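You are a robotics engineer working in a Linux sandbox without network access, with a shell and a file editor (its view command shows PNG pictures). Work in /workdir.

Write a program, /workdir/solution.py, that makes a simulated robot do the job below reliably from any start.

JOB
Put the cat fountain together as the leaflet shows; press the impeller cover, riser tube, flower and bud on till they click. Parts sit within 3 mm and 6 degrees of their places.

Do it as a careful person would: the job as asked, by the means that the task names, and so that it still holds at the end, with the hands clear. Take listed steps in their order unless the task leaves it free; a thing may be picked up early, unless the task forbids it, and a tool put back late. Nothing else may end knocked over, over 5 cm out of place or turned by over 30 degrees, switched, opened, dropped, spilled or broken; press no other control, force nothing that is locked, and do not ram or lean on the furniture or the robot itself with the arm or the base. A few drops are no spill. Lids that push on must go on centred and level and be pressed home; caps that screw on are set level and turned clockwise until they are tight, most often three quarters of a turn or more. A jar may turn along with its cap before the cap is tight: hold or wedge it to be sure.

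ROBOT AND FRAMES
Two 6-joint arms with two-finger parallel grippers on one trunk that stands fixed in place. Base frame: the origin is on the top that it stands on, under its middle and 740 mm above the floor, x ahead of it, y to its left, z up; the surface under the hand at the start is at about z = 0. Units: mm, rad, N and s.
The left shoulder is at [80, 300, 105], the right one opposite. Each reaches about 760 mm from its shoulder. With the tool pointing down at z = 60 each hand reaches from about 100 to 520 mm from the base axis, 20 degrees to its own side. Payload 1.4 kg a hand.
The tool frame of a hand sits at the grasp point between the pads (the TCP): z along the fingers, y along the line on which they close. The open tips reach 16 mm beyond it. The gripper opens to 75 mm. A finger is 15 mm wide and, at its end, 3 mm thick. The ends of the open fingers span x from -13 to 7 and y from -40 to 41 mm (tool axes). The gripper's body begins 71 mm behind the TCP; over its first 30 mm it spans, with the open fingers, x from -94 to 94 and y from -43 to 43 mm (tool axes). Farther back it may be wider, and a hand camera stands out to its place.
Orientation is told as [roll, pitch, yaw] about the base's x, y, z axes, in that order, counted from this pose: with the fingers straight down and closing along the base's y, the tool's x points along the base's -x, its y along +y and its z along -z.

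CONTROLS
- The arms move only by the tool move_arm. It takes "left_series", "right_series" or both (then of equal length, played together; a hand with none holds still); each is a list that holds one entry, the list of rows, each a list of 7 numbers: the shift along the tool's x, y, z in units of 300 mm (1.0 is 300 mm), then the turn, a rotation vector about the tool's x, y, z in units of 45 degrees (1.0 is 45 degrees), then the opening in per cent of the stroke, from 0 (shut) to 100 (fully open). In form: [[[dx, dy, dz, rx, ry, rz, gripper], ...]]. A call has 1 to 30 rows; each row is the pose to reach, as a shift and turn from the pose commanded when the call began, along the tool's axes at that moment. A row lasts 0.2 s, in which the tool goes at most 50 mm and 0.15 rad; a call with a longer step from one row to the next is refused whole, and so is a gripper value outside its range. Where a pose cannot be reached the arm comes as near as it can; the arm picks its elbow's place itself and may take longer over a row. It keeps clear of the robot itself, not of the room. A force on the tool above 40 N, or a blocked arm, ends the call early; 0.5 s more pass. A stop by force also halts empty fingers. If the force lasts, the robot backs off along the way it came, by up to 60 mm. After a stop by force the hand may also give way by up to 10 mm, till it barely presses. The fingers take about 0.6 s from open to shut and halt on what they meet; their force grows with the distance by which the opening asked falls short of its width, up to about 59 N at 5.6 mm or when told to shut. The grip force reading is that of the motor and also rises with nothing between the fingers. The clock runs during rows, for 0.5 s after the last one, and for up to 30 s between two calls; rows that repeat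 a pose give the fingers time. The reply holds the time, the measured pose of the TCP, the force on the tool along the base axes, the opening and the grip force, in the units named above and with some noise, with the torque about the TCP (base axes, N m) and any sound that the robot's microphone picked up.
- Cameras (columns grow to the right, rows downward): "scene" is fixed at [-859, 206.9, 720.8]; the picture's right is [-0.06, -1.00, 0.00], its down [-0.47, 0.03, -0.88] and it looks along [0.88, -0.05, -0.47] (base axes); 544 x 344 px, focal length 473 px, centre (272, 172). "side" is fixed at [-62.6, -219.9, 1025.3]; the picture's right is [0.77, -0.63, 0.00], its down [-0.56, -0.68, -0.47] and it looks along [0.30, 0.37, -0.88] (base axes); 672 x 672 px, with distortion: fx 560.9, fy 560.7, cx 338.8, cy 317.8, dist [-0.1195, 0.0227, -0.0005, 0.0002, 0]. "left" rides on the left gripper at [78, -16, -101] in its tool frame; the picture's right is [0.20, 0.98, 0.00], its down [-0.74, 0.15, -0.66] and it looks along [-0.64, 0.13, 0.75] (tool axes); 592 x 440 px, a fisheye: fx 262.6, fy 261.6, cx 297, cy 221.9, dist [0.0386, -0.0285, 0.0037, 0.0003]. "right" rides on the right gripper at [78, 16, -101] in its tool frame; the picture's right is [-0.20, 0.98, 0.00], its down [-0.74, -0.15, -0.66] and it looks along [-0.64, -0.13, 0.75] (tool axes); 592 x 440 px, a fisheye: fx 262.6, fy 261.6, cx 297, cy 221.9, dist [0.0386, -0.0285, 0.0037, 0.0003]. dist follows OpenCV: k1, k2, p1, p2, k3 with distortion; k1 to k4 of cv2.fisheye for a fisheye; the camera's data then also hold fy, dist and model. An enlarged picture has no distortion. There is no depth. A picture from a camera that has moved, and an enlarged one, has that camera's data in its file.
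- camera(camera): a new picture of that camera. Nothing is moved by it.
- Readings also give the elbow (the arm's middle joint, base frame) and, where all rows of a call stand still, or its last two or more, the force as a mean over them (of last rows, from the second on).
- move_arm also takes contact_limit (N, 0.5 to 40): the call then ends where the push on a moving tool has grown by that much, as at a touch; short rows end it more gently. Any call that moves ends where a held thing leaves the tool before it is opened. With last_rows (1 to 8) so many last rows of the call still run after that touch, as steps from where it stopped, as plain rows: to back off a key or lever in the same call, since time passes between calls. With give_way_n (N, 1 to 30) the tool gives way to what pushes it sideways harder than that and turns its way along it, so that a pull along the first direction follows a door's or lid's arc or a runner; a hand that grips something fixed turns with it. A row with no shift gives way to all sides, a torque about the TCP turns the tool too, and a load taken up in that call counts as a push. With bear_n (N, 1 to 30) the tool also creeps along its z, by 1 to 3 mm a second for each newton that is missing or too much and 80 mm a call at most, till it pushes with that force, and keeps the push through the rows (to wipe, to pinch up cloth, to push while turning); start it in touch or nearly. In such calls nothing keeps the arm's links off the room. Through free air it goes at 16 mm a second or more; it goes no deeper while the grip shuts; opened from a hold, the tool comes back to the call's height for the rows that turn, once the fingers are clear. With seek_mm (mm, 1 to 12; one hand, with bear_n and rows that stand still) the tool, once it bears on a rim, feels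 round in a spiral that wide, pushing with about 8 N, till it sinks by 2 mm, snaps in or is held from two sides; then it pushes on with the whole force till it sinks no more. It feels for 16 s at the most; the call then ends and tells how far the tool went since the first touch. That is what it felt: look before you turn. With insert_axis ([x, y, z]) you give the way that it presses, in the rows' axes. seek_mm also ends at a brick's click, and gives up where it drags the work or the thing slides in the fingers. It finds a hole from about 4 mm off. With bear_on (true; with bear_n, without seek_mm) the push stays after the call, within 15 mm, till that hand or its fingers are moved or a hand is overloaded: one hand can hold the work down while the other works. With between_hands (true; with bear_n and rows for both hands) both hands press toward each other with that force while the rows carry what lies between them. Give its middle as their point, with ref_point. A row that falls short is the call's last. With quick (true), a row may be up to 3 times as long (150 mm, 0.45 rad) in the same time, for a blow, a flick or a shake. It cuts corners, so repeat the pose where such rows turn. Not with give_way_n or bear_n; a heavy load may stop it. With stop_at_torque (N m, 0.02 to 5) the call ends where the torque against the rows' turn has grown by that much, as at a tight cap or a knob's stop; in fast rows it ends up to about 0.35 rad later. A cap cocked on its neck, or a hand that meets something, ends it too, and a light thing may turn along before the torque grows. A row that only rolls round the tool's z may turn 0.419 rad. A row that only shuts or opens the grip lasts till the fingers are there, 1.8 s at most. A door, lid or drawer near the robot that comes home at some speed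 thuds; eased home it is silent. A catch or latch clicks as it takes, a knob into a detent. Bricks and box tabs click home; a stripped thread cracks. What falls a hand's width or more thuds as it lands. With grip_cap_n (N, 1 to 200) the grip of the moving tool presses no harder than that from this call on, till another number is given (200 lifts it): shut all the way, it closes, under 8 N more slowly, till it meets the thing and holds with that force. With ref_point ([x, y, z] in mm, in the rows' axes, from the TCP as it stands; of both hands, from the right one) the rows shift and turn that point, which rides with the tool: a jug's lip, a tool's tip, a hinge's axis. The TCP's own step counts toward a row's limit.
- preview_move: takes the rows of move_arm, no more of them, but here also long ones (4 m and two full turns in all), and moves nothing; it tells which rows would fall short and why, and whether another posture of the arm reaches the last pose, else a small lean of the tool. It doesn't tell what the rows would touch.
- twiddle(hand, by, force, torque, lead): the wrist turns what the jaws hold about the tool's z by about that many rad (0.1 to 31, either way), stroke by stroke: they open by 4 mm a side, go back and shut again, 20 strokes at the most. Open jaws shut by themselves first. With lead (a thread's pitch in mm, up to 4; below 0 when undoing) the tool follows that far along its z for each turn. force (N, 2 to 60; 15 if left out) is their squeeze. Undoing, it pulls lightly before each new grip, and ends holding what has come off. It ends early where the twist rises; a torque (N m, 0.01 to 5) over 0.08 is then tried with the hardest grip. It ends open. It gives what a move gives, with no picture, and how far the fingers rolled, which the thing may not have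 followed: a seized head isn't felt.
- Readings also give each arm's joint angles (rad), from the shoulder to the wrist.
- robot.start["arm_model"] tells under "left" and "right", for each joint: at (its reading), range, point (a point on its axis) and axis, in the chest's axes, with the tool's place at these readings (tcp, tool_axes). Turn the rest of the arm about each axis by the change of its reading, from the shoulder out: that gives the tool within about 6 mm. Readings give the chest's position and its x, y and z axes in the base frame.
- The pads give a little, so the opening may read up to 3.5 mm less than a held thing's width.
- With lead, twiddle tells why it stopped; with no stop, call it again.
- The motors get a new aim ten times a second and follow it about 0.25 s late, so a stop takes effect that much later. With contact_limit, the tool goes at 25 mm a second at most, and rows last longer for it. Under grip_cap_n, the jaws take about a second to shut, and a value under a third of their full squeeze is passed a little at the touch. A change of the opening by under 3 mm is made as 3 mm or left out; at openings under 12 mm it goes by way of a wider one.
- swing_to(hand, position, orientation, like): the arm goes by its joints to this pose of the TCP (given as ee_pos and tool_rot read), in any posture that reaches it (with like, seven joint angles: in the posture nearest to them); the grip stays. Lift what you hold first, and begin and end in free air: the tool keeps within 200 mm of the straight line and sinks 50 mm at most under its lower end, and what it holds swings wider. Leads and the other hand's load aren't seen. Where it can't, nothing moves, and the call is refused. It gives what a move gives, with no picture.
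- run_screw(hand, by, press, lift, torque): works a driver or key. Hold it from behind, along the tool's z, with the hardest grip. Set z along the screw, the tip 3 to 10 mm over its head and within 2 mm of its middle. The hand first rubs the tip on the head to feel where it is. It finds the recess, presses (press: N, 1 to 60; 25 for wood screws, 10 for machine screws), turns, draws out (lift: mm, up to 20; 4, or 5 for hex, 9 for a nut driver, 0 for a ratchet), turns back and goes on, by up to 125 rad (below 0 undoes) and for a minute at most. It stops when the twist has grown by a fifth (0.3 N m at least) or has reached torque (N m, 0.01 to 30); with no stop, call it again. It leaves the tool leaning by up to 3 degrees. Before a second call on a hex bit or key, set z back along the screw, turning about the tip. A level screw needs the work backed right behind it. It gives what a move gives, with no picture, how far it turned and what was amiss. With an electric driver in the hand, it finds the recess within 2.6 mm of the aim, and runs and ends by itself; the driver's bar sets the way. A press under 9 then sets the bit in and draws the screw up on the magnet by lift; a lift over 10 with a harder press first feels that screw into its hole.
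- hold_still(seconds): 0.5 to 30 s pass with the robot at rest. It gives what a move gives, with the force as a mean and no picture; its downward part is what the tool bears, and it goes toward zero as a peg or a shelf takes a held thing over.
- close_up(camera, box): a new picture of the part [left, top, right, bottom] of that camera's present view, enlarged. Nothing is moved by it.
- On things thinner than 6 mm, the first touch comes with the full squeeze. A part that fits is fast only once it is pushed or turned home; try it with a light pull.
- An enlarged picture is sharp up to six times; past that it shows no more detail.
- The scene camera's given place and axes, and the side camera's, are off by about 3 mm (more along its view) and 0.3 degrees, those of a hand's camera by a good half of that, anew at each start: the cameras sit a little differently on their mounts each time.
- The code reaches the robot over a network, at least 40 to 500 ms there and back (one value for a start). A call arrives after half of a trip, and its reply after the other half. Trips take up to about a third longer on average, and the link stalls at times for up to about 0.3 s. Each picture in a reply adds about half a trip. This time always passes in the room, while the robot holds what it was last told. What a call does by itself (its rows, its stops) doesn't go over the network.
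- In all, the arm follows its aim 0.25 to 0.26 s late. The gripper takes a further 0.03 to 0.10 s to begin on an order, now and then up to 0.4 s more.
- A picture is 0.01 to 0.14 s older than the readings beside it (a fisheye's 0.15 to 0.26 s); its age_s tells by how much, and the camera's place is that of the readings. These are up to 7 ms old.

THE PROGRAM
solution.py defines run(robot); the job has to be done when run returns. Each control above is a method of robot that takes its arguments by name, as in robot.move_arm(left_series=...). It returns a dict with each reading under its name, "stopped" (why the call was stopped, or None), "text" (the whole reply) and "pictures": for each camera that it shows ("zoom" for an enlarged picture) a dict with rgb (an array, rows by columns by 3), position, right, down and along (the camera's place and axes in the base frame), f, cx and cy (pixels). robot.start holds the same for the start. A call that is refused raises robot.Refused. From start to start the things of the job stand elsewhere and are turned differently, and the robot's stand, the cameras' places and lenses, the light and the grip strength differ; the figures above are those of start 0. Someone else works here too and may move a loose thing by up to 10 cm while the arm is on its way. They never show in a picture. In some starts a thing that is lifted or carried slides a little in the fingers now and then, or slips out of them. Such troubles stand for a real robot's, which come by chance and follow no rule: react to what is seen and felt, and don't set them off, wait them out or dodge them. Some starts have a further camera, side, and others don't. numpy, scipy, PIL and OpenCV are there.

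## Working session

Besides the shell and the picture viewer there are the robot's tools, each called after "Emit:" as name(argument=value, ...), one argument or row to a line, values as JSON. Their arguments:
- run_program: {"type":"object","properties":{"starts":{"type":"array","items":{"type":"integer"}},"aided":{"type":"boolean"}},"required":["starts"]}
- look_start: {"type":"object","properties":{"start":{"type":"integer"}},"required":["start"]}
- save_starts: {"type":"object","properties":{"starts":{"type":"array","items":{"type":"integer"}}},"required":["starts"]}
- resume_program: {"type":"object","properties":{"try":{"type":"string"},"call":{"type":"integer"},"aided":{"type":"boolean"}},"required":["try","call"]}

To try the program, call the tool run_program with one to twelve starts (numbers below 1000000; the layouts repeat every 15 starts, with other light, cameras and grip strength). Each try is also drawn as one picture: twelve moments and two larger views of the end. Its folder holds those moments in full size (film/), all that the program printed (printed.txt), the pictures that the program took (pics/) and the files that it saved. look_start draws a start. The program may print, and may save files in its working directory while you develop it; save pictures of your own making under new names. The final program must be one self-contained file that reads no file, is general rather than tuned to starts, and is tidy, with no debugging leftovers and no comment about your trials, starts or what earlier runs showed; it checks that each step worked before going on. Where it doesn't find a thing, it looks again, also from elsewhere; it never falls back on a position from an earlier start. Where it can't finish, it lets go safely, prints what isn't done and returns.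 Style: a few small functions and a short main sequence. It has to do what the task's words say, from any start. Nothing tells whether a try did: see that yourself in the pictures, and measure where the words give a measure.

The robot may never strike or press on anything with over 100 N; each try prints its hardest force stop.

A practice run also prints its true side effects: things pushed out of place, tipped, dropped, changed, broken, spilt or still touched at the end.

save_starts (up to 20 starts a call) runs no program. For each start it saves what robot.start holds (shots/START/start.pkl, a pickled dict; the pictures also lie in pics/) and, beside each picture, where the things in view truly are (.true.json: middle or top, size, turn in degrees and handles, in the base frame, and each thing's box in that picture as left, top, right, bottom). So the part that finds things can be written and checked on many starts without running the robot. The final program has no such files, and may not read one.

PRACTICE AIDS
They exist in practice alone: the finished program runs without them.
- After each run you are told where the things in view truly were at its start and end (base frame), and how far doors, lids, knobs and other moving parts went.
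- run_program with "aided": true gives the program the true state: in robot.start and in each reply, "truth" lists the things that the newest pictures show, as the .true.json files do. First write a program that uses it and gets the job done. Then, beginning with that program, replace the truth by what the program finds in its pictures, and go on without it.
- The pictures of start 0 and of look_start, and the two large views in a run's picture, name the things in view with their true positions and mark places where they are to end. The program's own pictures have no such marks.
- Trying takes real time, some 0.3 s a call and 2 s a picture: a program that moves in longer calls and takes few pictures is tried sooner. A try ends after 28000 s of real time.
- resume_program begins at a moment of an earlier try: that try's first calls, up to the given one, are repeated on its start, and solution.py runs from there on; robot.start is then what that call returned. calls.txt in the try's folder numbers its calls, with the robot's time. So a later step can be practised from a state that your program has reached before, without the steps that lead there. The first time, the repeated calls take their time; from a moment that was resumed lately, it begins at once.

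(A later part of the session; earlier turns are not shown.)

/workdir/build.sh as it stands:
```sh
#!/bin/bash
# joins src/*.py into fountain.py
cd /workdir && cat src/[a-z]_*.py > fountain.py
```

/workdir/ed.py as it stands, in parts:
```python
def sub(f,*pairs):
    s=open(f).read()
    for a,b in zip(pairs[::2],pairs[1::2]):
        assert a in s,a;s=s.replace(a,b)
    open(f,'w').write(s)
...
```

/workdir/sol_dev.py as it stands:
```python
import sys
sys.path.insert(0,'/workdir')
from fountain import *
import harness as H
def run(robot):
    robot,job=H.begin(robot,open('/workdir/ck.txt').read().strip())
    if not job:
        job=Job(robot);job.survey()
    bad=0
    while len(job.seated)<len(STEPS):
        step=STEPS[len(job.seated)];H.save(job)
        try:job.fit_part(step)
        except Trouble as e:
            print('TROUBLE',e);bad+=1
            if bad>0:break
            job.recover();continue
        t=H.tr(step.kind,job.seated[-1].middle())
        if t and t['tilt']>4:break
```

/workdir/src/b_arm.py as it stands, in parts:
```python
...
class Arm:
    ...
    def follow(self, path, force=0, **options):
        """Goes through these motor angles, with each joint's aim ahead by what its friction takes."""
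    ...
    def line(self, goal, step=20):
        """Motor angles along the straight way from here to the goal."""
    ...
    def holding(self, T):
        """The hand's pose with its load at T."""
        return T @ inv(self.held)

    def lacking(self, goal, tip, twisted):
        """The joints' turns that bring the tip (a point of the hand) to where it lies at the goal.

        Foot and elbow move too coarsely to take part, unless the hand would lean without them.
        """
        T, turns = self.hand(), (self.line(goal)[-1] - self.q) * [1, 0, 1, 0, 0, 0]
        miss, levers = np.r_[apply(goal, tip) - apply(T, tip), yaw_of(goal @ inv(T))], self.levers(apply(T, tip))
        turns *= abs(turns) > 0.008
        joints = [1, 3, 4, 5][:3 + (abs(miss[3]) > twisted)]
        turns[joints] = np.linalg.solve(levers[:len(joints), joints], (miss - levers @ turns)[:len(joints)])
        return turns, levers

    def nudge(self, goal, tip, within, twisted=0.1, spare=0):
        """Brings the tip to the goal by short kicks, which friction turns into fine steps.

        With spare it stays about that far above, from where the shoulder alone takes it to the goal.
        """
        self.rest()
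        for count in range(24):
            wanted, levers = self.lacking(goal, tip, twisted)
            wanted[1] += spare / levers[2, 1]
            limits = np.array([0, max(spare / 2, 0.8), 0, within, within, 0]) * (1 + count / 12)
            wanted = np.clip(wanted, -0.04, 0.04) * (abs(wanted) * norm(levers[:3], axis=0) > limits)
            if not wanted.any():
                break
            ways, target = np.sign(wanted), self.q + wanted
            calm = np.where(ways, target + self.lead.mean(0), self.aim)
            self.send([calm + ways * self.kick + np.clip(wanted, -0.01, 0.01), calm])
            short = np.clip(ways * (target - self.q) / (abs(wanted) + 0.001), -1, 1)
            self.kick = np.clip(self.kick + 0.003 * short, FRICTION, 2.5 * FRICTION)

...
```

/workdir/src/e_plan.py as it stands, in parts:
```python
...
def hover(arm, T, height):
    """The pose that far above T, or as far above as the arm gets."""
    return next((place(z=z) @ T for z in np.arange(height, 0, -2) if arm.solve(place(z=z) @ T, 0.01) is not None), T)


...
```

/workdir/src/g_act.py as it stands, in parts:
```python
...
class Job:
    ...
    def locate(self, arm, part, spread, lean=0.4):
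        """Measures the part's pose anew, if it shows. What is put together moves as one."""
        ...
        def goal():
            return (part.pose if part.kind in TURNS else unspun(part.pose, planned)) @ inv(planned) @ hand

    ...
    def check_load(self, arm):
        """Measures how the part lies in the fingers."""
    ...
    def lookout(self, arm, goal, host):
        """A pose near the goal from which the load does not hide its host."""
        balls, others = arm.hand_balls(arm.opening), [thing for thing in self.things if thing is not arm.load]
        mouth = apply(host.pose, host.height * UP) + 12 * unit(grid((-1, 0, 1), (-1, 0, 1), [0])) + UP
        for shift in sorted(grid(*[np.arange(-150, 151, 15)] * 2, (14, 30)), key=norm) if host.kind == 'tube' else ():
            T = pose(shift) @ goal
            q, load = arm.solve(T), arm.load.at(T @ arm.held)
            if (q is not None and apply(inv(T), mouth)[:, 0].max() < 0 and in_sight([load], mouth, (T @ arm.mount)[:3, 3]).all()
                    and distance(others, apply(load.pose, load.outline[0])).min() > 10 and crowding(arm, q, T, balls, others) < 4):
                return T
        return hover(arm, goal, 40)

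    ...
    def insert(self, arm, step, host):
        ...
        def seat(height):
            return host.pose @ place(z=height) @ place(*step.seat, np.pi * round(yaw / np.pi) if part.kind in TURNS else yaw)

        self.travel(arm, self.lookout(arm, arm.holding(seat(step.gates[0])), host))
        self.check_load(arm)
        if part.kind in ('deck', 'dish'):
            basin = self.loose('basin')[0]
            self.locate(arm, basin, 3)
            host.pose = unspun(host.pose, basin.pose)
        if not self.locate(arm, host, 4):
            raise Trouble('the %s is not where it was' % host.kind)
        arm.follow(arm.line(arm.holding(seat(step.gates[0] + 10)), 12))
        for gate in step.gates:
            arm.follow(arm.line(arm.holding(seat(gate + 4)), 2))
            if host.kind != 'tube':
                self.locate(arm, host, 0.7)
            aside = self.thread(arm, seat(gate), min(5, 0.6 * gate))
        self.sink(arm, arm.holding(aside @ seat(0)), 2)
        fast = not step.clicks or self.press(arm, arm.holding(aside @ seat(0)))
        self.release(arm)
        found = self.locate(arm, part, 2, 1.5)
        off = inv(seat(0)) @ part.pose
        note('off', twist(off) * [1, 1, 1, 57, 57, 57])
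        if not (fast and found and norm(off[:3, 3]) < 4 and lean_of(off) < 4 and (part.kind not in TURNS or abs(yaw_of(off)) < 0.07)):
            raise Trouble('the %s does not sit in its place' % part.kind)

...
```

```bash
cd /workdir && cat tj.py lg.sh tt.py; cat dev.py; python tj.py 026_start35 22 50
```

```text
import sys,dev,numpy as np,fountain as F
def series(run):
    R=dev.Replay(run);st=R.start
    if not st['pictures'].get('left'):
        import pickle;st['pictures']=pickle.load(open('shots/0/start.pkl','rb'))['pictures']
    A={n:F.Arm(R,n) for n in('left','right')}
    for k,(n,kw,r) in enumerate(R.L):
        if k==0 or isinstance(r,str):continue
        tau=None;rows=0
        if n=='swing_to': a=A[kw['hand']];q0=a.q;a.aim=F.angles(F.inv(a.foot)@F.pose(kw['position'],F.Rotation.from_euler('xyz',kw['orientation']).as_rotvec()));a.read(r)
        elif n=='move_arm':
            a=A['left' if 'left_series' in kw else 'right'];q0=a.q;rows=len(kw[a.name+'_series'][0]);v=np.array(kw[a.name+'_series'][0][-1][:6])*[-300,300,-300,-np.pi/4,np.pi/4,-np.pi/4];a.aim=F.angles(F.chain(a.aim)[0]@F.pose(v[:3],v[3:]));a.read(r)
        elif n in('camera','close_up') and kw['camera'] in A:
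            a=A[kw['camera']];q0=a.q;p=list(r['pictures'].values())[0];a.q=F.angles(F.inv(a.foot)@F.camera_pose(p)@F.inv(a.told_mount))
            if not abs(a.q-q0).max()<.1:a.q=q0
        else: continue
        if a.name+'_torque' in r:
            T,P,X=F.chain(a.q);f=np.array(r.get(a.name+'_mean force',r[a.name+'_ft_force']));tau=-(np.cross(X,T[:3,3]-P[:-1])@f/1000+X@r[a.name+'_torque'])
        yield k,n,a,rows,a.q-q0,a.aim-a.q,tau,r
if __name__=='__main__':
    np.set_printoptions(precision=1)
    for k,n,a,rows,dq,e,tau,r in series(sys.argv[1]):
        if int(sys.argv[2])<=k<=int(sys.argv[3]):print(k,n[:5],rows,'dq',dq*1e3,*(('aim-q',(e*1e3).round(),'tau/K',(tau/[80,80,80,10,10,10]*1e3).round()) if tau is not None else ()))
#!/bin/bash
sed 's/  */ /g; s/\.0\([],]\)/\1/g; s/\[ /[/g; s/,//g; s/\. / /g; s/ \[\]//; s/ \]/]/g; s/\([[ -]\)0\./\1./g' runs/$1/out.txt | awk -v a=${2:-0} -v b=${3:-99999} '$1+0>0{n=$1} n>=a && n<=b' | cut -c1-150
# truth changes over a run: tt.py RUN a b kinds...
import sys,dev,glob,numpy as np
last={};L=dev.load(sys.argv[1]);a,b=map(int,sys.argv[2:4])
first=min(int(f.split('ck')[-1][:-4]) for f in glob.glob(f'runs/{sys.argv[1]}/ck*.pkl')) if L[0][2]['time_s']>0 else 0
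for k,(n,kw,r) in enumerate(L,first):
    o=[]
    if isinstance(r,str):print(k,n,'REFUSED',r);continue
    x=[l for l in r.get('text','').split('\n') if l and not l.startswith(('left_','right_','chest','time','left joints','right joints'))]
    if n in('move_arm','swing_to') and x:o+=x
    for t in r.get('truth') or []:
        m=dev.NAMES[t['name']];s='%s %d %d %d y%d t%d'%(m,*t['centre'],t['yaw'],t['tilt'])
        if m in sys.argv[4:] and s not in last.get(m,[])[-1-(m=='filter'):]:o.append(s);last[m]=last.get(m,[])+[s]
    if o and a<=k<=b:print(k,*o,end=' | ')
print()
"""Development helpers: logging proxy and replay."""
import os,pickle,cv2,time,numpy as np,glob
np.set_printoptions(precision=2,suppress=True,linewidth=170)
cv2.setNumThreads(1)
def pack(r):
    r=dict(r);r['pictures']={k:{**p,'rgb':cv2.imencode('.jpg',np.ascontiguousarray(p['rgb'][...,::-1]),[cv2.IMWRITE_JPEG_QUALITY,96,cv2.IMWRITE_JPEG_SAMPLING_FACTOR,cv2.IMWRITE_JPEG_SAMPLING_FACTOR_444])[1]} for k,p in (r.get('pictures') or {}).items()};return r
def unpack(r):
    r=dict(r);r['pictures']={k:{**p,'rgb':cv2.imdecode(p['rgb'],1)[...,::-1].copy()} for k,p in r['pictures'].items()};return r
class Logged:
    def __init__(s,robot):
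        s.robot=robot;s.start=robot.start;s.Refused=robot.Refused;s.n=0;s.truth={};s.keep('start',{},robot.start)
    def keep(s,name,kw,r):
        with open('log%02d.pkl'%(s.n//200),'ab') as f: pickle.dump((name,kw,pack(r) if isinstance(r,dict) else r),f)
        if isinstance(r,dict) and r.get('truth') and r.get('pictures'):
            for n in {t['name'] for t in r['truth']}:
                new=[t for t in r['truth'] if t['name']==n];old=s.truth.get(n,[])
                s.truth[n]=new+sorted(old,key=lambda o:np.linalg.norm(np.subtract(o['centre'],new[0]['centre'])))[len(new):]
    def __getattr__(s,name):
        def call(**kw):
            s.n+=1
            try: r=getattr(s.robot,name)(**kw)
            except s.Refused as e: s.keep(name,kw,str(e));raise
            s.keep(name,kw,r);return r
        return call
def load(run):
    L=[]
    for fn in sorted(glob.glob(f'/workdir/runs/{run}/log??.pkl')):
        with open(fn,'rb') as f:
            while True:
                try:L.append(pickle.load(f))
                except EOFError:break
    return L
class End(BaseException):pass
class Replay:
    class Refused(Exception):pass
    def __init__(s,run): s.L=load(run);s.start=unpack(s.L[0][2]);s.n=0
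    def __getattr__(s,name):
        def call(**kw):
            s.n+=1
            if s.n>=len(s.L) or s.L[s.n][0]!=name: raise End(f'{s.n} {name}')
            if isinstance(s.L[s.n][2],str): raise s.Refused(s.L[s.n][2])
            return unpack(s.L[s.n][2])
        return call
NAMES={'fountain basin':'basin','fountain pump':'pump','pump impeller':'impeller','impeller cover':'cover','sponge sleeve':'sleeve','riser tube':'tube','filter deck':'deck','carbon filter':'filter','drinking dish':'dish','flower spout':'flower','flower bud':'bud','drying stand':'stand','leaflet':'leaflet'}
def truths(L):
    out=[]
    for _,_,r in L:
        for t in (r.get('truth') or []) if isinstance(r,dict) and r.get('pictures') else []:
            n=NAMES.get(t['name'],t['name']);out=[o for o in out if o[0]!=n or n=='filter' and np.linalg.norm(np.subtract(o[1]['centre'],t['centre']))>30]+[(n,t)]
    return out
def rebuild(run,upto=None):
    """arms and all views of a logged run, without running the program"""
    import fountain as F
    R=Replay(run);A={n:F.Arm(R,n) for n in('left','right')};V=[]
    for k,(n,kw,r) in enumerate(R.L[:upto]):
        if k==0 or isinstance(r,str):continue
        if n=='swing_to': a=A[kw['hand']];a.aim=F.angles(F.inv(a.foot)@F.pose(kw['position'],F.Rotation.from_euler('xyz',kw['orientation']).as_rotvec()));a.read(r)
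        elif n=='move_arm':
            a=A['left' if 'left_series' in kw else 'right'];v=np.array(kw[a.name+'_series'][0][-1][:6])*[-300,300,-300,-np.pi/4,np.pi/4,-np.pi/4];a.aim=F.angles(F.chain(a.aim)[0]@F.pose(v[:3],v[3:]));a.read(r)
            if r['stopped'] or not np.isfinite(a.aim).all():a.aim=a.q
        elif n in('camera','close_up') and kw['camera'] in A:
            V.append(F.View(A[kw['camera']],list(unpack(r)['pictures'].values())[0]));V[-1].n=k;V[-1].truth=r.get('truth')
    return R,list(A.values()),V
def tpose(t,z=None):
    import fountain as F
    return F.place(*t['centre'][:2],t['centre'][2]-t['size'][2]/2 if z is None else z,np.radians(t['yaw']))
def overlay(v,parts,scale=1,only=None,gamma=1):
    import fountain as F
    im=cv2.resize((255*(v.rgb[...,::-1]/255.)**gamma).astype(np.uint8),None,fx=scale,fy=scale,interpolation=cv2.INTER_CUBIC if scale>=1 else cv2.INTER_AREA)
    for p in only or parts:
        for u in (v.project(F.apply(p.pose,F.edges_in(v,p,parts)[0]))+.5)*scale-.5: cv2.circle(im,tuple(np.int32(u*16)),14,(0,0,255),-1,cv2.LINE_AA,4)
    return im
22 move_ 10 dq [-167.8 -330.4  228.  -123.3   87.9   26.3] aim-q [-45. -14.  65. 178. -83.  53.] tau/K [ -16.    7.   51.  266. -103.   51.]
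23 move_ 30 dq [ -6.1   0.4  30.9 -39.8 -10.6  10.9] aim-q [-41.   2.  64. 196. -97.  44.] tau/K [ -18.   10.   41.  181. -113.   44.]
24 move_ 2 dq [  4.8   1.   -2.7 -55.2  14.2  -3.8] aim-q [-28. -16.  19.  63. -26.  14.] tau/K [ -2.  -9.   1.  97. -17.   4.]
25 move_ 2 dq [ -1.6 -50.3  32.  -33.3  -6.6  -7.7] aim-q [-38.  -5.  23.  81. -45.  22.] tau/K [ -6.  -3.   3.  60. -36.   7.]
26 move_ 2 dq [ -3.5 -28.4  16.8 -18.5  -0.   -3.9] aim-q [-35. -11.  17.  67. -51.  26.] tau/K [ -5.  -3.   3.  58. -40.  18.]
27 move_ 2 dq [-4.8  1.1 -0.7 -1.9 -0.8 -4.4] aim-q [-30. -12.  18.  51. -50.  31.] tau/K [ -3.  -6.  -4.  31. -26.   7.]
28 move_ 2 dq [-0.5 -0.5 -0.5 -0.7  0.6  9.8] aim-q [-29. -11.  19.  50. -51.  41.] tau/K [ -3.  -3.   7.  77. -32.  24.]
29 move_ 2 dq [-1.9 -0.2  0.7 -0.4  0.6  1.1] aim-q [-27. -11.  18.  49. -51.  40.] tau/K [ -8.  -5.  -5.  -4. -51.  36.]
30 move_ 2 dq [ 1.3  0.3  0.4 -0.3 -0.7  2.1] aim-q [-29. -11.  17.  49. -50.  38.] tau/K [ -1.  -5.  -7.   2. -15.  17.]
31 move_ 2 dq [ 1.7 -0.2  0.1  0.  -0.5 -1. ] aim-q [-30. -11.  17.  49. -50.  39.] tau/K [ -0.  -4.  -4.   7. -19.  20.]
32 move_ 2 dq [-2.7  0.2 -0.2 -0.  -0.6  1.9] aim-q [-28. -11.  17.  49. -50.  37.] tau/K [-11.  -4.  -1.  18. -71.  37.]
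33 move_ 2 dq [-0.4  0.6  0.2 -0.8  0.6  1.6] aim-q [-27. -12.  17.  50. -51.  35.] tau/K [-13.  -2.   6.  55. -81.  41.]
34 move_ 2 dq [ 1.1  0.2 -0.2 -0.1 -1.2  0.3] aim-q [-28. -12.  17.  49. -49.  35.] tau/K [ -4.  -3.   2.  49. -39.  29.]
35 move_ 2 dq [ 1.1  0.1 -0.  -0.1 -0.8 -0.4] aim-q [-29. -12.  17.  49. -50.  36.] tau/K [ -1.  -9. -16. -48. -14.  18.]
36 move_ 2 dq [ 1.5 -0.3 -0.7  1.   0.2  0.4] aim-q [-31. -12.  18.  48. -51.  35.] tau/K [ -0.  -6.  -1.  41. -10.  10.]
37 move_ 2 dq [-2.4 -0.  -0.6  0.   0.2  0.3] aim-q [-29. -12.  19.  49. -51.  35.] tau/K [ -4.  -8. -11.  -8. -33.  24.]
38 move_ 2 dq [ 0.9 -0.2  1.  -0.2 -1.1 -0.8] aim-q [-29. -12.  18.  49. -49.  36.] tau/K [ -3.  -7.  -5.  12. -24.  18.]
39 move_ 2 dq [-1.5  1.  -0.2 -0.1  0.5  0.8] aim-q [-28. -13.  18.  49. -51.  35.] tau/K [ -7.  -4.  -7. -19. -48.  29.]
40 move_ 2 dq [-0.2 -0.8  0.1  0.1  0.1  0.2] aim-q [-28. -12.  18.  49. -51.  35.] tau/K [ -7.  -9.  -9.  18. -51.  30.]
41 move_ 2 dq [ 0.2  0.8 -0.7 -0.1 -0.1 -0.2] aim-q [-28. -13.  19.  49. -51.  35.] tau/K [ -6.  -8. -12. -20. -39.  20.]
42 move_ 2 dq [ 0.9 -0.1 -0.2  0.3 -0.2 -0.3] aim-q [-29. -13.  19.  48. -50.  35.] tau/K [ -4.  -9. -13. -24. -28.  24.]
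43 move_ 2 dq [-0.2 -0.8  0.1  0.1  0.1  0.2] aim-q [-29. -12.  19.  49. -51.  35.] tau/K [ -2. -10.  -8.  23. -18.  22.]
44 move_ 2 dq [ 1.7  0.8  0.7 -0.4  0.1  0.2] aim-q [-30. -13.  18.  49. -51.  35.] tau/K [ -2.  -8. -14. -33. -24.  18.]
45 move_ 2 dq [-1.4  0.1  0.2 -0.3 -0.3 -0.5] aim-q [-29. -13.  18.  49. -50.  35.] tau/K [  0.  -9. -15. -45.  -4.  16.]
46 move_ 2 dq [-0.8  0.  -0.   0.  -0.2  0.7] aim-q [-28. -13.  18.  49. -50.  35.] tau/K [ -5.  -7. -10.  -9. -38.  22.]
47 move_ 2 dq [ 1.   0.1 -0.  -0.   0.2  0.4] aim-q [-29. -13.  18.  49. -51.  34.] tau/K [ -1.  -8. -14. -39. -15.  14.]
48 move_ 2 dq [-1.2 -0.1  0.  -0.  -1.8 -0.1] aim-q [-28. -13.  18.  49. -49.  34.] tau/K [ -8.  -3.  -5.  -8. -57.  32.]
49 move_ 6 dq [  0.9  21.5 -16.   79.2 -30.2  -2.2] aim-q [-26.  -0.  34. 213. -70.  11.] tau/K [ -7.  -7.   6. 117. -45.   4.]
50 move_ 27 dq [ 2.5 11.  -1.6 -2.9 10.  15.7] aim-q [-28.  -5.  44. 216. -74.  26.] tau/K [ -2.   1.  21. 137. -19.  10.]
```

```bash
cd /workdir && cat runs/026_start35/out.txt | cut -c1-200 | head -60
```

```text
402 == dish left 6.0 False
409   fit dish 0.77 moved [-1.3  1.9 -1.7  0.3 -0.   0.6] err [ 0.8 -2.8  0.2] true [164.0, -12.0, 13.0] 0
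411   fit dish 0.75 moved [ 0.4  0.3 -0.5  0.3 -0.1 -0. ] err [ 0.3 -3.  -0.4] true [164.0, -12.0, 13.0] 0
415 gripped 30.2 [0.3 0.5 0.9]
421   fit dish 0.77 moved [-0.   0.6  0.4  0.1  0.1  7. ] err [-0.1 -0.7  1.5] true [304.0, 209.0, 145.0] 1
421 held [ 0.6  0.   0.4  0.8 -0.1  6.9]
422   fit basin 0.97 moved [-0.5  0.  -1.   0.  -0.  -0.1] err [ 0.2 -1.5  0.5] true [214.0, 209.0, 48.0] 0
423   fit tube 0.94 moved [ 0.4  1.4  1.3  0.2  0.2 -0. ] err [-0.2 -1.1  0.9] true [214.0, 209.0, 85.0] 0
451   dip 0 0 0 [ 53.1 -19.2  20.2] 16.27 [ 5.3 -0.9 -1.4]
452   dip 0 0 5 [ 55.  -18.9  18.6] 15.99 [ 5.2 -1.9  2.6]
454   sink [ 48.8 -20.   14.1] [ 5.6 -0.9 -0.2] []
456   sink [ 48.5 -21.1  13.9] [ 8.7 -3.7  4.2] []
457   dip 0 0 9 [ 55.3 -24.7   7.6] 12.2 [ 5.8 -2.   4.8]
459   sink [ 39.8 -17.    4. ] [ 9.9 -2.4  4.5] ['the left upper arm leant on something, up to 4 N']
461   sink [ 42.2 -19.7   3.1] [10.  -1.4  5.3] ['the left upper arm leant on something, up to 5 N']
463   sink [ 42.7 -21.6   2.2] [ 9.  -2.8  5.1] []
465   sink [ 42.3 -22.4   0.8] [10.  -4.3  5.6] []
467   sink [ 40.5 -22.2  -1.3] [ 9.  -2.1  3.5] []
469   sink [ 40.5 -21.8  -2.9] [ 9.3 -4.4  4.5] ['the left upper arm leant on something, up to 4 N']
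471   sink [ 40.6 -21.7  -3.2] [ 6.3 -2.2  1.4] []
472   fit dish 0.31 moved [-0.8  0.9 -0.5 -7.8  3.  -1.8] err [-0.4 -2.5 -0.4] true [260.0, 187.0, 134.0] 9
472   fit dish 0.69 moved [ -2.2  -5.6   2.3 -18.4   7.6   0. ] err [-4.8 -1.3  0.9] true [260.0, 187.0, 134.0] 9
472 held [ 4.  -0.1  0.5  0.1 20.   0.1]
499   dip 0 0 0 [ 3.8 -3.4  2.8] 0.49 [-2.1  1.8  4.7]
500   dip 0 0 5 [ 4.  -3.1  2.5] 0.33 [-1.2  1.6  5.3]
501   dip 0 0 9 [ 3.7 -3.6  2.7] 0.32 [-2.3 -2.3  7.4]
502   fit dish 0.71 moved [ 0.1 -0.1  0.1 -0.4  0.2  0. ] err [-1.8 -1.8  0.2] true [219.0, 206.0, 139.0] 0
502 held [ 0.1 -0.2  0.   0.1  0.4  0. ]
529   dip 1.2 0 0 [-3.9  1.7  2.6] 1.47 [-2.3  4.9  5.1]
530   dip 1.2 0 5 [-4.   1.5  2.2] 1.5 [-2.4  4.1  6.3]
531   dip 1.2 0 9 [-3.3  0.9  2.1] 1.39 [-2.5  1.5  5.8]
532   fit dish 0.69 moved [-0.  -0.   0.1 -0.   0.  -0. ] err [-0.4 -1.4  0.6] true [211.0, 210.0, 138.0] 1
532 held [ 0.  -0.   0.1 -0.   0.  -0. ]
559   dip -1.2 0 0 [-4.8  2.   2.7] 0.26 [-5.   3.5  4.9]
560   dip -1.2 0 5 [-5.   1.9  2.8] 0.33 [-1.1  3.6  3.2]
561   dip -1.2 0 9 [-4.5  1.1  2.6] 0.46 [-3.5  2.   2.5]
562   fit dish 0.69 moved [-0.  -0.   0.  -0.1  0.  -0. ] err [-1.7 -2.   0. ] true [211.0, 211.0, 139.0] 0
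562 held [ 0.   0.   0.  -0.   0.1  0. ]
581   dip 0 1.2 0 [-2.3  1.1  2.7] 0.26 [-3.1  3.1  3.3]
582   dip 0 1.2 5 [-2.4  1.1  2.6] 0.45 [-1.3  0.8  6.8]
583   dip 0 1.2 9 [-2.1  0.7  2.5] 0.53 [-2.7  1.7  3.4]
584   fit dish 0.71 moved [-0.  -0.1 -0.  -0.1  0.1 -0. ] err [-1.4 -1.5 -0.1] true [213.0, 210.0, 139.0] 0
584 held [-0.1 -0.   0.   0.   0.1 -0. ]
611   dip 0 -1.2 0 [-4.5  0.3  2.5] 1.35 [-3.5  3.4  4.5]
612   dip 0 -1.2 5 [-4.7  0.5  2.4] 1.45 [-1.3  2.3  7.7]
613   dip 0 -1.2 9 [-3.6 -0.5  2.3] 1.34 [-1.4  4.3  4.8]
614   fit dish 0.69 moved [-0.1 -0.  -0.  -0.  -0.   0. ] err [-1.7 -2.7  0.7] true [212.0, 210.0, 138.0] 1
614 held [-0.1  0.1  0.  -0.   0.   0. ]
TROUBLE the dish does not go into its place
```

```bash
cd /workdir && python tj.py 026_start35 70 128 | cut -c1-100
```

```text
70 close 0 dq [0. 0. 0. 0. 0. 0.]
71 move_ 28 dq [  -8.6 -326.9  158.1 -163.4   13.3   20.2] aim-q [-33. -40.  42. 192. -26.  19.] tau
72 move_ 2 dq [-14.2   2.3  -0.4 -34.8  32.3   1.6] aim-q [-12. -19.  11.  50. -39.  13.] tau/K [ -5
73 move_ 2 dq [ -3.3 -55.4  38.9  90.1 -30.5   8.6] aim-q [ -8.  -2.  11. -34. -16.   1.] tau/K [ -5
74 move_ 3 dq [  8.7  19.7  -1.3  30.4 -23.4 -12.1] aim-q [-18. -26.  12.  26.  -8.   8.] tau/K [-0.
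75 move_ 2 dq [-7.4 -7.7 -0.4 35.2 18.4  4.8] aim-q [-10. -18.  12.  21. -20.   5.] tau/K [ -5.   1.
76 move_ 2 dq [ 1.2 -1.8 -1.3  8.2 -5.   1.2] aim-q [-12. -17.  14.  36. -17.   4.] tau/K [ 1. -3.  
77 move_ 2 dq [11.7 17.6 -7.8  6.4 -6.1 -2.9] aim-q [-23. -20.  22.  30.  -9.   6.] tau/K [  1.   1.
78 move_ 2 dq [-2.9 -2.   0.6  0.2  2.2  0.5] aim-q [-21. -18.  22.  26.  -4.   6.] tau/K [ -2.  -1.
79 move_ 2 dq [ 5.4 -0.1  0.3 -0.2 -2.1 -2.7] aim-q [-26. -18.  22.  26.  -1.   9.] tau/K [ 2.  1.  
80 move_ 2 dq [-15.9   1.1  -0.7   0.3   7.    5.5] aim-q [-10. -19.  22.  26. -11.   3.] tau/K [ -6
81 move_ 2 dq [-0.3 -1.3  0.6 -0.5 -0.5  2. ] aim-q [-10. -18.  22.  26. -17.   1.] tau/K [ -4.  -1.
82 move_ 2 dq [ 5.2 -2.   1.2 -0.2 -3.3  0.3] aim-q [-15. -16.  21.  27. -13.   1.] tau/K [ -3.  -1.
83 move_ 2 dq [ 7.6 -3.   1.5 -0.5 -4.4 -2.3] aim-q [-23. -13.  19.  27.  -9.   3.] tau/K [ -1.  -4.
84 move_ 2 dq [-0.   0.2 -0.1  0.7  2.7  0.1] aim-q [-23. -13.  19.  26.  -2.   3.] tau/K [ -1.  -4.
85 move_ 2 dq [-0.8 -0.9  0.2  0.1  1.1  0.6] aim-q [-22. -12.  19.  26.  -3.   2.] tau/K [ -4.  -2.
86 move_ 2 dq [-11.    0.6  -0.7   0.4   7.    0.6] aim-q [-11. -13.  20.  26. -10.   5.] tau/K [ -7
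87 move_ 2 dq [ 8.1 -4.5  2.9 -1.8 -6.8 -1. ] aim-q [-19.  -8.  17.  28. -13.   6.] tau/K [ 0.  4. 1
88 move_ 2 dq [ 6.1  1.8 -1.6  1.1 -3.1 -1.2] aim-q [-25. -10.  18.  32. -10.   7.] tau/K [ -1.  -2.
89 move_ 2 dq [-5.4  0.1  0.2 -0.2  2.1  0.1] aim-q [-20. -10.  18.  27. -12.   6.] tau/K [ -5.   1.
90 move_ 2 dq [-1.4 -0.7  1.3 -1.3 -4.2 -6.5] aim-q [-18.  -9.  17.  28. -12.   7.] tau/K [ -8.   1.
91 move_ 2 dq [ 9.2  1.4 -1.2  1.2 -2.6 -1.7] aim-q [-27. -11.  18.  33.  -9.   9.] tau/K [  0.  -3.
92 move_ 2 dq [-3.  -1.   0.8 -0.4  2.6  0.6] aim-q [-24. -10.  17.  34.  -4.   9.] tau/K [ -2.  -1.
93 move_ 2 dq [ 3.7 -0.2  0.1  0.2 -1.  -1.2] aim-q [-28.  -9.  17.  33.  -3.  10.] tau/K [  5.  -2.
94 move_ 2 dq [ 0.  -0.1  0.3  0.1  0.   0. ] aim-q [-28.  -9.  17.  33.  -3.  10.] tau/K [  3.  -1.
95 move_ 2 dq [-4.1 -0.1 -0.2  0.3  1.3  2.7] aim-q [-24.  -9.  17.  32.  -5.   7.] tau/K [  1.  -2.
96 move_ 2 dq [ 4.2 -0.2  0.4 -0.  -1.4 -2.9] aim-q [-28.  -9.  17.  33.  -3.  10.] tau/K [  1.  -1.
97 move_ 6 dq [ -3.2  35.6 -10.4   7.5  -0.8   1.2] aim-q [-25.  12.  24.  29.  -4.  14.] tau/K [ -0
98 move_ 27 dq [-5.1  4.2 -1.6  1.6  6.4  6.6] aim-q [-24.   0.  38.  30. -10.   8.] tau/K [ -1.   8
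99 move_ 27 dq [ 15.   -1.1   0.   -0.2 -19.8 -29. ] aim-q [-35.   6.  38.  29.   2.  31.] tau/K [  
100 close 0 dq [0. 0. 0. 0. 0. 0.]
101 move_ 6 dq [ -5.7 -22.2  -7.3  49.3   7.6  16.1] aim-q [-32. -26. -16.   5.   9.  27.] tau/K [ -
102 move_ 1 dq [-2.8 -3.1 -0.6  7.  -2.3 -0.4] aim-q [-25. -14.  10.   8.  -6.  15.] tau/K [ -4.  -1
103 move_ 2 dq [ -2.  -38.1  26.2 -22.7   6.7   4.8] aim-q [-24.  -3.   8.  -2.  -3.  11.] tau/K [  
104 move_ 2 dq [10.4  2.5 -3.  -4.3 -2.9 -2.6] aim-q [-30.  -5.  11.  -8.  -0.  13.] tau/K [ -0.   1
105 move_ 2 dq [-2.8  2.6 -2.9  0.   1.7  0.1] aim-q [-27.  -2.  14.  -6.  -4.  13.] tau/K [  1.   3
106 move_ 2 dq [ 1.9  4.2 -1.5  0.7 -0.7 -1.1] aim-q [-29.  -2.  16.  -4.  -3.  14.] tau/K [ -0.   2
107 move_ 2 dq [-10.6   8.5  -3.9   0.1   8.1   5.3] aim-q [-19.  -7.  20.  -3. -12.   9.] tau/K [ -
108 move_ 2 dq [ 6.8 -2.7  3.  -0.1 -6.9 -1.6] aim-q [-25.  -5.  17.  -9.  -6.  11.] tau/K [  0.   2
109 move_ 2 dq [-9.6 -2.2 -0.  -2.4  8.9  5.3] aim-q [-16.  -3.  17.   0.  -9.   5.] tau/K [ -5.   2
110 move_ 2 dq [13.1 -0.1 -0.4  1.6 -9.3 -0.9] aim-q [-29.  -3.  17.  -1.  -5.   6.] tau/K [  2.   3
111 move_ 2 dq [-3.   2.9  1.3 -3.3 -0.3 -9.4] aim-q [-26.  -5.  16.   2.  -4.  14.] tau/K [ -2.   1
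112 move_ 2 dq [ 6.9 -1.1 -0.2 -0.7 -2.6 -1.7] aim-q [-33.  -4.  16.   2.  -1.  15.] tau/K [  2.  -1
113 move_ 2 dq [ 0.5 -1.9 -0.2  2.  -1.5 -0.4] aim-q [-33.  -3.  16.  -0.   1.  16.] tau/K [  6.   3
114 move_ 2 dq [-5.2 -0.2 -0.9  1.   3.3  2.8] aim-q [-28.  -2.  17.  -1.  -7.  13.] tau/K [ 2.  2. 
115 move_ 2 dq [ 0.1 -0.3  0.7 -0.5 -2.4 -1.3] aim-q [-28.  -2.  16.   0.  -5.  14.] tau/K [  1.   4
116 move_ 2 dq [ 3.8  0.7  0.   1.9 -2.4 -0.4] aim-q [-32.  -3.  16.  -2.  -2.  15.] tau/K [  4.   2
117 move_ 2 dq [-2.3  2.8 -0.4 -0.4  2.4  0.9] aim-q [-30.  -6.  17.  -2.  -4.  14.] tau/K [  1.   2
118 move_ 2 dq [ 3.2 -3.6  0.3  0.6 -2.9 -1.7] aim-q [-33.  -2.  16.  -2.  -2.  15.] tau/K [  3.   1
119 move_ 2 dq [-6.3  1.5 -0.6  0.3  3.3  3. ] aim-q [-26.  -4.  17.  -3.  -5.  12.] tau/K [ -1.   3
120 move_ 2 dq [ 1.6 -0.   0.   0.1 -0.6 -1.7] aim-q [-28.  -3.  17.  -2.  -2.  14.] tau/K [  1.   2
121 move_ 2 dq [ 1.6 -0.6 -0.3  0.3 -0.2 -0.3] aim-q [-30.  -3.  17.  -3.  -3.  14.] tau/K [ 2.  2. 
122 move_ 2 dq [-4.5  1.2  0.5 -1.   1.   1.4] aim-q [-25.  -4.  17.  -8.  -4.  13.] tau/K [ -5.   3
123 move_ 2 dq [ 6.  -0.6  0.2  1.1 -1.8 -2.6] aim-q [-31.  -4.  17.  -3.  -0.  16.] tau/K [  2.   2
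124 move_ 2 dq [-1.2  4.1 -0.4 -1.1  0.8  1.7] aim-q [-30.  -8.  17.  -2.  -3.  14.] tau/K [  3.   1
125 move_ 2 dq [ 0.  -3.9  0.2 -0.4  0.1 -0.1] aim-q [-30.  -4.  17.  -1.  -2.  14.] tau/K [  1.   3
126 move_ 2 dq [-3.1  0.4  0.2 -0.6  1.   1.3] aim-q [-27.  -4.  17.  -1.  -3.  13.] tau/K [ -2.   7
127 move_ 6 dq [ -1.2  39.2 -12.7   7.5  -0.4   0.4] aim-q [-27.  13.  26.  -5.  -3.  14.] tau/K [ -
128 move_ 27 dq [-1.7  0.4  1.4 -1.2  0.5  1. ] aim-q [-27.   5.  37.  -3.  -4.  14.] tau/K [ -4.  1
```

```bash
cd /workdir && cat ed.py && python - <<'E'
from ed import *
sub('src/b_arm.py','''    def lacking(self, goal, tip, twisted):
        """The joints' turns that bring the tip (a point of the hand) to where it lies at the goal.

        Foot and elbow move too coarsely to take part, unless the hand would lean without them.
        """''','''    def lacking(self, goal, tip, twisted, coarse=np.inf):
        """The joints' turns that bring the tip (a point of the hand) to where it lies at the goal.

        Foot and elbow cannot make fine steps; they take part only if they are off by more than coarse.
        """''',
'turns *= abs(turns) > 0.008','turns *= abs(turns) > coarse',
'''            wanted, levers = self.lacking(goal, tip, twisted)
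            wanted[1] += spare''','''            wanted, levers = self.lacking(goal, tip, twisted, 0.01 * (1 + count))
            wanted[1] += spare''')
sub('src/e_plan.py',"[33, 6]","[36, 6]")
sub('src/g_act.py','''        arm.follow(arm.line(arm.holding(seat(step.gates[0] + 10)), 12))
''','''        arm.follow(arm.line(hover(arm, arm.holding(seat(step.gates[0])), 16), 12))
''','''            if host.kind != 'tube':
                self.locate(arm, host, 0.7)
''','''            if host.kind != 'tube':
                self.locate(arm, host, 0.7)
            else:
                self.check_load(arm)
''',"(14, 30)), key=norm)","(18, 32)), key=norm)")
E
./build.sh
cat ck.txt; cp sol_dev.py solution.py
```

```text
def sub(f,*pairs):
    s=open(f).read()
    for a,b in zip(pairs[::2],pairs[1::2]):
        assert a in s,a;s=s.replace(a,b)
    open(f,'w').write(s)
def block(f,start,end,new):
    s=open(f).read();i=s.index(start);j=s.index(end,i+1) if end else len(s);open(f,'w').write(s[:i]+new+s[j:])
025_start35/ck402.pkl
```

Emit:
resume_program(
  try="025_start35",
  call=402,
  aided=true,
)

```text
start 35: the program ran to its end; ended at 1100 s after 179 calls; force stops 0; side effects: none; picture: runs/027_start35/film.png
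truly, at the start (base frame, mm): fountain basin middle [214.0, 209.0, 48.0], turned -98.0 degrees; fountain pump middle [460.0, 369.0, 22.0], turned 25.0 degrees; pump impeller middle [382.0, 245.0, 14.0], turned 31.0 degrees; sponge sleeve middle [403.0, 685.0, 12.0], turned 78.0 degrees; filter deck middle [308.0, 443.0, 11.0], turned -97.0 degrees; carbon filter middle [408.0, -161.0, 8.0], turned -43.0 degrees; carbon filter middle [360.0, -275.0, 8.0], turned -1.0 degrees; drinking dish middle [164.0, -12.0, 13.0], turned -10.0 degrees; impeller cover middle [413.0, 297.0, 11.0], turned -152.0 degrees; riser tube middle [416.0, 3.0, 53.0], turned -75.0 degrees; flower spout middle [298.0, 592.0, 15.0], turned -20.0 degrees; flower bud middle [334.0, -159.0, 9.0], turned 126.0 degrees; leaflet middle [628.0, 274.0, 133.0], turned -93.0 degrees; drying stand middle [408.0, 34.0, 12.0], turned -75.0 degrees
truly, at the end (base frame, mm): fountain basin middle [214.0, 209.0, 48.0], turned -98.0 degrees; filter deck middle [215.0, 209.0, 77.0], turned -98.0 degrees; carbon filter middle [206.0, 155.0, 78.0], turned 24.0 degrees; carbon filter middle [222.0, 263.0, 78.0], turned -70.0 degrees; drinking dish middle [215.0, 209.0, 103.0], turned 82.0 degrees; flower spout middle [215.0, 209.0, 135.0], turned -120.0 degrees; flower bud middle [215.0, 209.0, 151.0], turned 164.0 degrees; drying stand middle [410.0, 33.0, 12.0], turned -74.0 degrees; leaflet middle [628.0, 274.0, 133.0], turned -93.0 degrees
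```

```bash
cd /workdir && ./lg.sh 027_start35
```

```text
402 == dish left 6.0 False
409 fit dish .76 moved [-.8 2.4 -2 .3 -0 .4] err [.2 -3.2 -.1] true [164 -12 13] 0
411 fit dish .76 moved [-.1 -.3 -.3 .3 -.1 .1] err [.4 -2.9 -.4] true [164 -12 13] 0
415 gripped 30.2 [-.2 .2 .7]
421 fit dish .73 moved [-.6 -.4 .5 0 .1 6.8] err [-.2 -.4 1.4] true [304 210 152] 1
421 held [-.5 .3 .5 .8 -0 6.8]
422 fit basin .94 moved [-.5 -.6 -1.2 -0 -0 -.2] err [-.4 -1.4 .4] true [214 209 48] 0
423 fit tube .95 moved [.4 2.1 1.5 .2 .1 0] err [0 -1 .9] true [214 209 85] 0
426 fit dish .79 moved [.2 -.4 -.4 -0 .3 .2] err [-1 -1.9 2.2] true [214 209 140] 1
426 held [-.3 -.5 -.4 .3 .1 .2]
432 dip 0 0 0 [-.1 -.1 -4] .56 [-1 1.8 -1.2]
433 sink [-.5 -.3 -9.7] [2.6 -4 1.3]
435 fit dish .78 moved [.1 .3 .5 .1 -.1 -0] err [-1.1 -1.2 2.2] true [215 209 112] 0
435 held [.3 0 .5 -.1 -.1 -0]
438 dip 0 0 0 [-.1 .5 -1.3] .53 [-5.1 -.2 .7]
439 dip 0 0 5 [.2 .5 -2] .9 [-5.4 .8 2.5]
440 sink [-.7 -0 -1.4] [-.6 -5.8 7.9]
441 dip 0 0 9 [-.4 .3 -1.6] .82 [.4 -.5 5.3]
442 fit dish .77 moved [-0 .2 0 .6 .3 -0] err [-.5 -.9 1.9] true [214 209 106] 1
442 held [-0 -.2 0 .5 -.5 -.1]
447 dip 0 0 0 [.5 -.1 -.4] .72 [-4.5 1 1.6]
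448 dip 0 0 5 [1 .2 -.6] .74 [-2.4 .4 1.9]
449 dip 0 0 9 [.7 .7 -.7] 1.05 [-2.3 -.8 .1]
450 fit dish .78 moved [-.1 .1 -.1 .5 -.1 0] err [-.3 -1.4 1.6] true [215 210 107] 1
450 held [-.2 .1 -.1 .1 -.5 -0]
457 dip 1.2 0 0 [.9 .2 -.6] .65 [-5.5 -.1 2.1]
458 dip 1.2 0 5 [.9 .5 -.5] .71 [-2.8 .2 1.8]
459 dip 1.2 0 9 [1.2 1.1 -.9] 1.0 [-2.1 .6 3.1]
460 fit dish .81 moved [.4 .5 .1 1.5 -.9 -.1] err [-.8 -1.3 1.6] true [216 210 107] 1
460 held [-.3 -.1 .1 -.3 -1.7 -.1]
468 dip -1.2 0 0 [-1.1 -0 -3.8] .7 [-3 -.7 -1.3]
469 sink [1.2 -.4 -4.3] [4.6 -2.3 5.4]
470 sink [.9 -.5 1.2] [2.9 -3.2 10.1]
474 fit dish .81 moved [-.2 -.4 -.4 .1 -0 -.3] err [-1 -1.7 1.3] true [215 209 103] 0
474 off [.7 .2 .8 -.1 -.2 -.2]
474 == flower left 6.0 False
478 fit flower .77 moved [-.5 -2.6 .9 -0 0 -.2] err [-1.8 -1.3 -1.4] true [298 592 15] 0
480 fit flower .77 moved [-1.3 .9 -.2 -.1 .1 .3] err [-3 -.5 -1.7] true [298 592 15] 0
504 gripped 10.3 [.8 -.1 2.4]
510 fit flower .79 moved [.1 .1 .2 .2 -.2 4] err [-.3 -1.8 1.3] true [231 195 163] 1
510 held [-.1 0 .2 .3 -.3 4]
511 fit tube .89 moved [.2 -.3 -.3 -.1 -0 0] err [-1.1 -1.1 .6] true [215 209 85] 0
514 fit flower .78 moved [-0 .2 .1 .2 .1 .2] err [-.3 -2.2 1.7] true [214 210 151] 0
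514 held [.1 -0 .1 .2 -.1 .2]
517 dip 0 0 0 [-.2 .1 .4] .6 [-2.5 3.7 2.3]
518 dip 0 0 5 [-.3 .3 .6] .82 [.1 1.4 3.8]
519 dip 0 0 9 [-.2 .3 .6] 1.3 [-2.1 2.3 2.3]
520 fit flower .79 moved [.2 .1 .2 .4 -.3 .3] err [-0 -2.2 .8] true [214 210 147] 1
520 held [-.1 -.1 .2 0 -.5 .3]
525 dip 0 0 0 [-.1 -0 .8] .51 [-2.8 2 1.8]
526 dip 0 0 5 [.7 -.9 .1] .9 [-.2 1.8 1.4]
527 dip 0 0 9 [-.4 -.5 -1.8] 1.97 [-1.1 1.4 -1.5]
528 sink [.3 -.7 -7.2] [2.3 -3.5 3.2]
529 sink [-.5 .2 3.7] [3.5 -2.6 8.3]
530 sink [-.9 -0 3] [.7 -.4 10.5]
531 press 14 [-.3 -.4 2.6 -0 -.4 -.2] [-2.4 -.9 18.1]
532 press 21 [-.6 -.5 -.1 -.1 .1 -0] [-.8 -2.9 24.3] ['heard: snap']
536 fit flower .76 moved [-.2 .3 -0 -0 -.1 .5] err [.2 -1.4 1.1] true [214 209 135] 0
536 off [.3 .2 3 0 -.1 .3]
536 == bud left 24.0 False
540 fit bud .89 moved [.3 -.9 -.9 -0 -0 0] err [1.4 -1.5 1.6] true [334 -159 9] 0
542 fit bud .76 moved [-.3 .3 -.7 -.1 -.1 0] err [1.1 -1.2 1] true [334 -159 9] 0
558 gripped 21.9 [-.4 -.1 -1.1]
563 fit bud .7 moved [.5 -1 -1.4 .8 .4 -.1] err [0 -1.6 2.2] true [213 210 196] 0
563 held [.7 -.1 -1.8 0 .9 -.1]
564 fit flower .74 moved [-.1 -.3 .5 .1 0 .1] err [-.1 -1.3 1.6] true [214 209 135] 0
567 fit flower .68 moved [.7 -.1 0 .2 -.1 -.3] err [-.3 -1.9 1.6] true [214 209 135] 0
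573 dip 0 0 0 [.6 -.5 -3.7] 1.21 [-1 .8 -.9]
574 sink [.1 .3 -6] [1.7 -.4 6.2]
575 sink [.9 -.7 3.4] [-2.4 -1.8 10]
576 press 14 [-.9 -.3 1.5 0 .5 .2] [.2 .9 8.5]
577 press 21 [-4.4 -.7 -1 -.4 .1 .1] [-.4 -.4 21.8] ['heard: snap']
581 fit bud .78 moved [-.2 -.1 1 .1 -.6 0] err [-1.8 -2.1 2.9] true [215 209 151] 0
581 off [-.3 -.1 3.7 -1.7 -1 .1]
```

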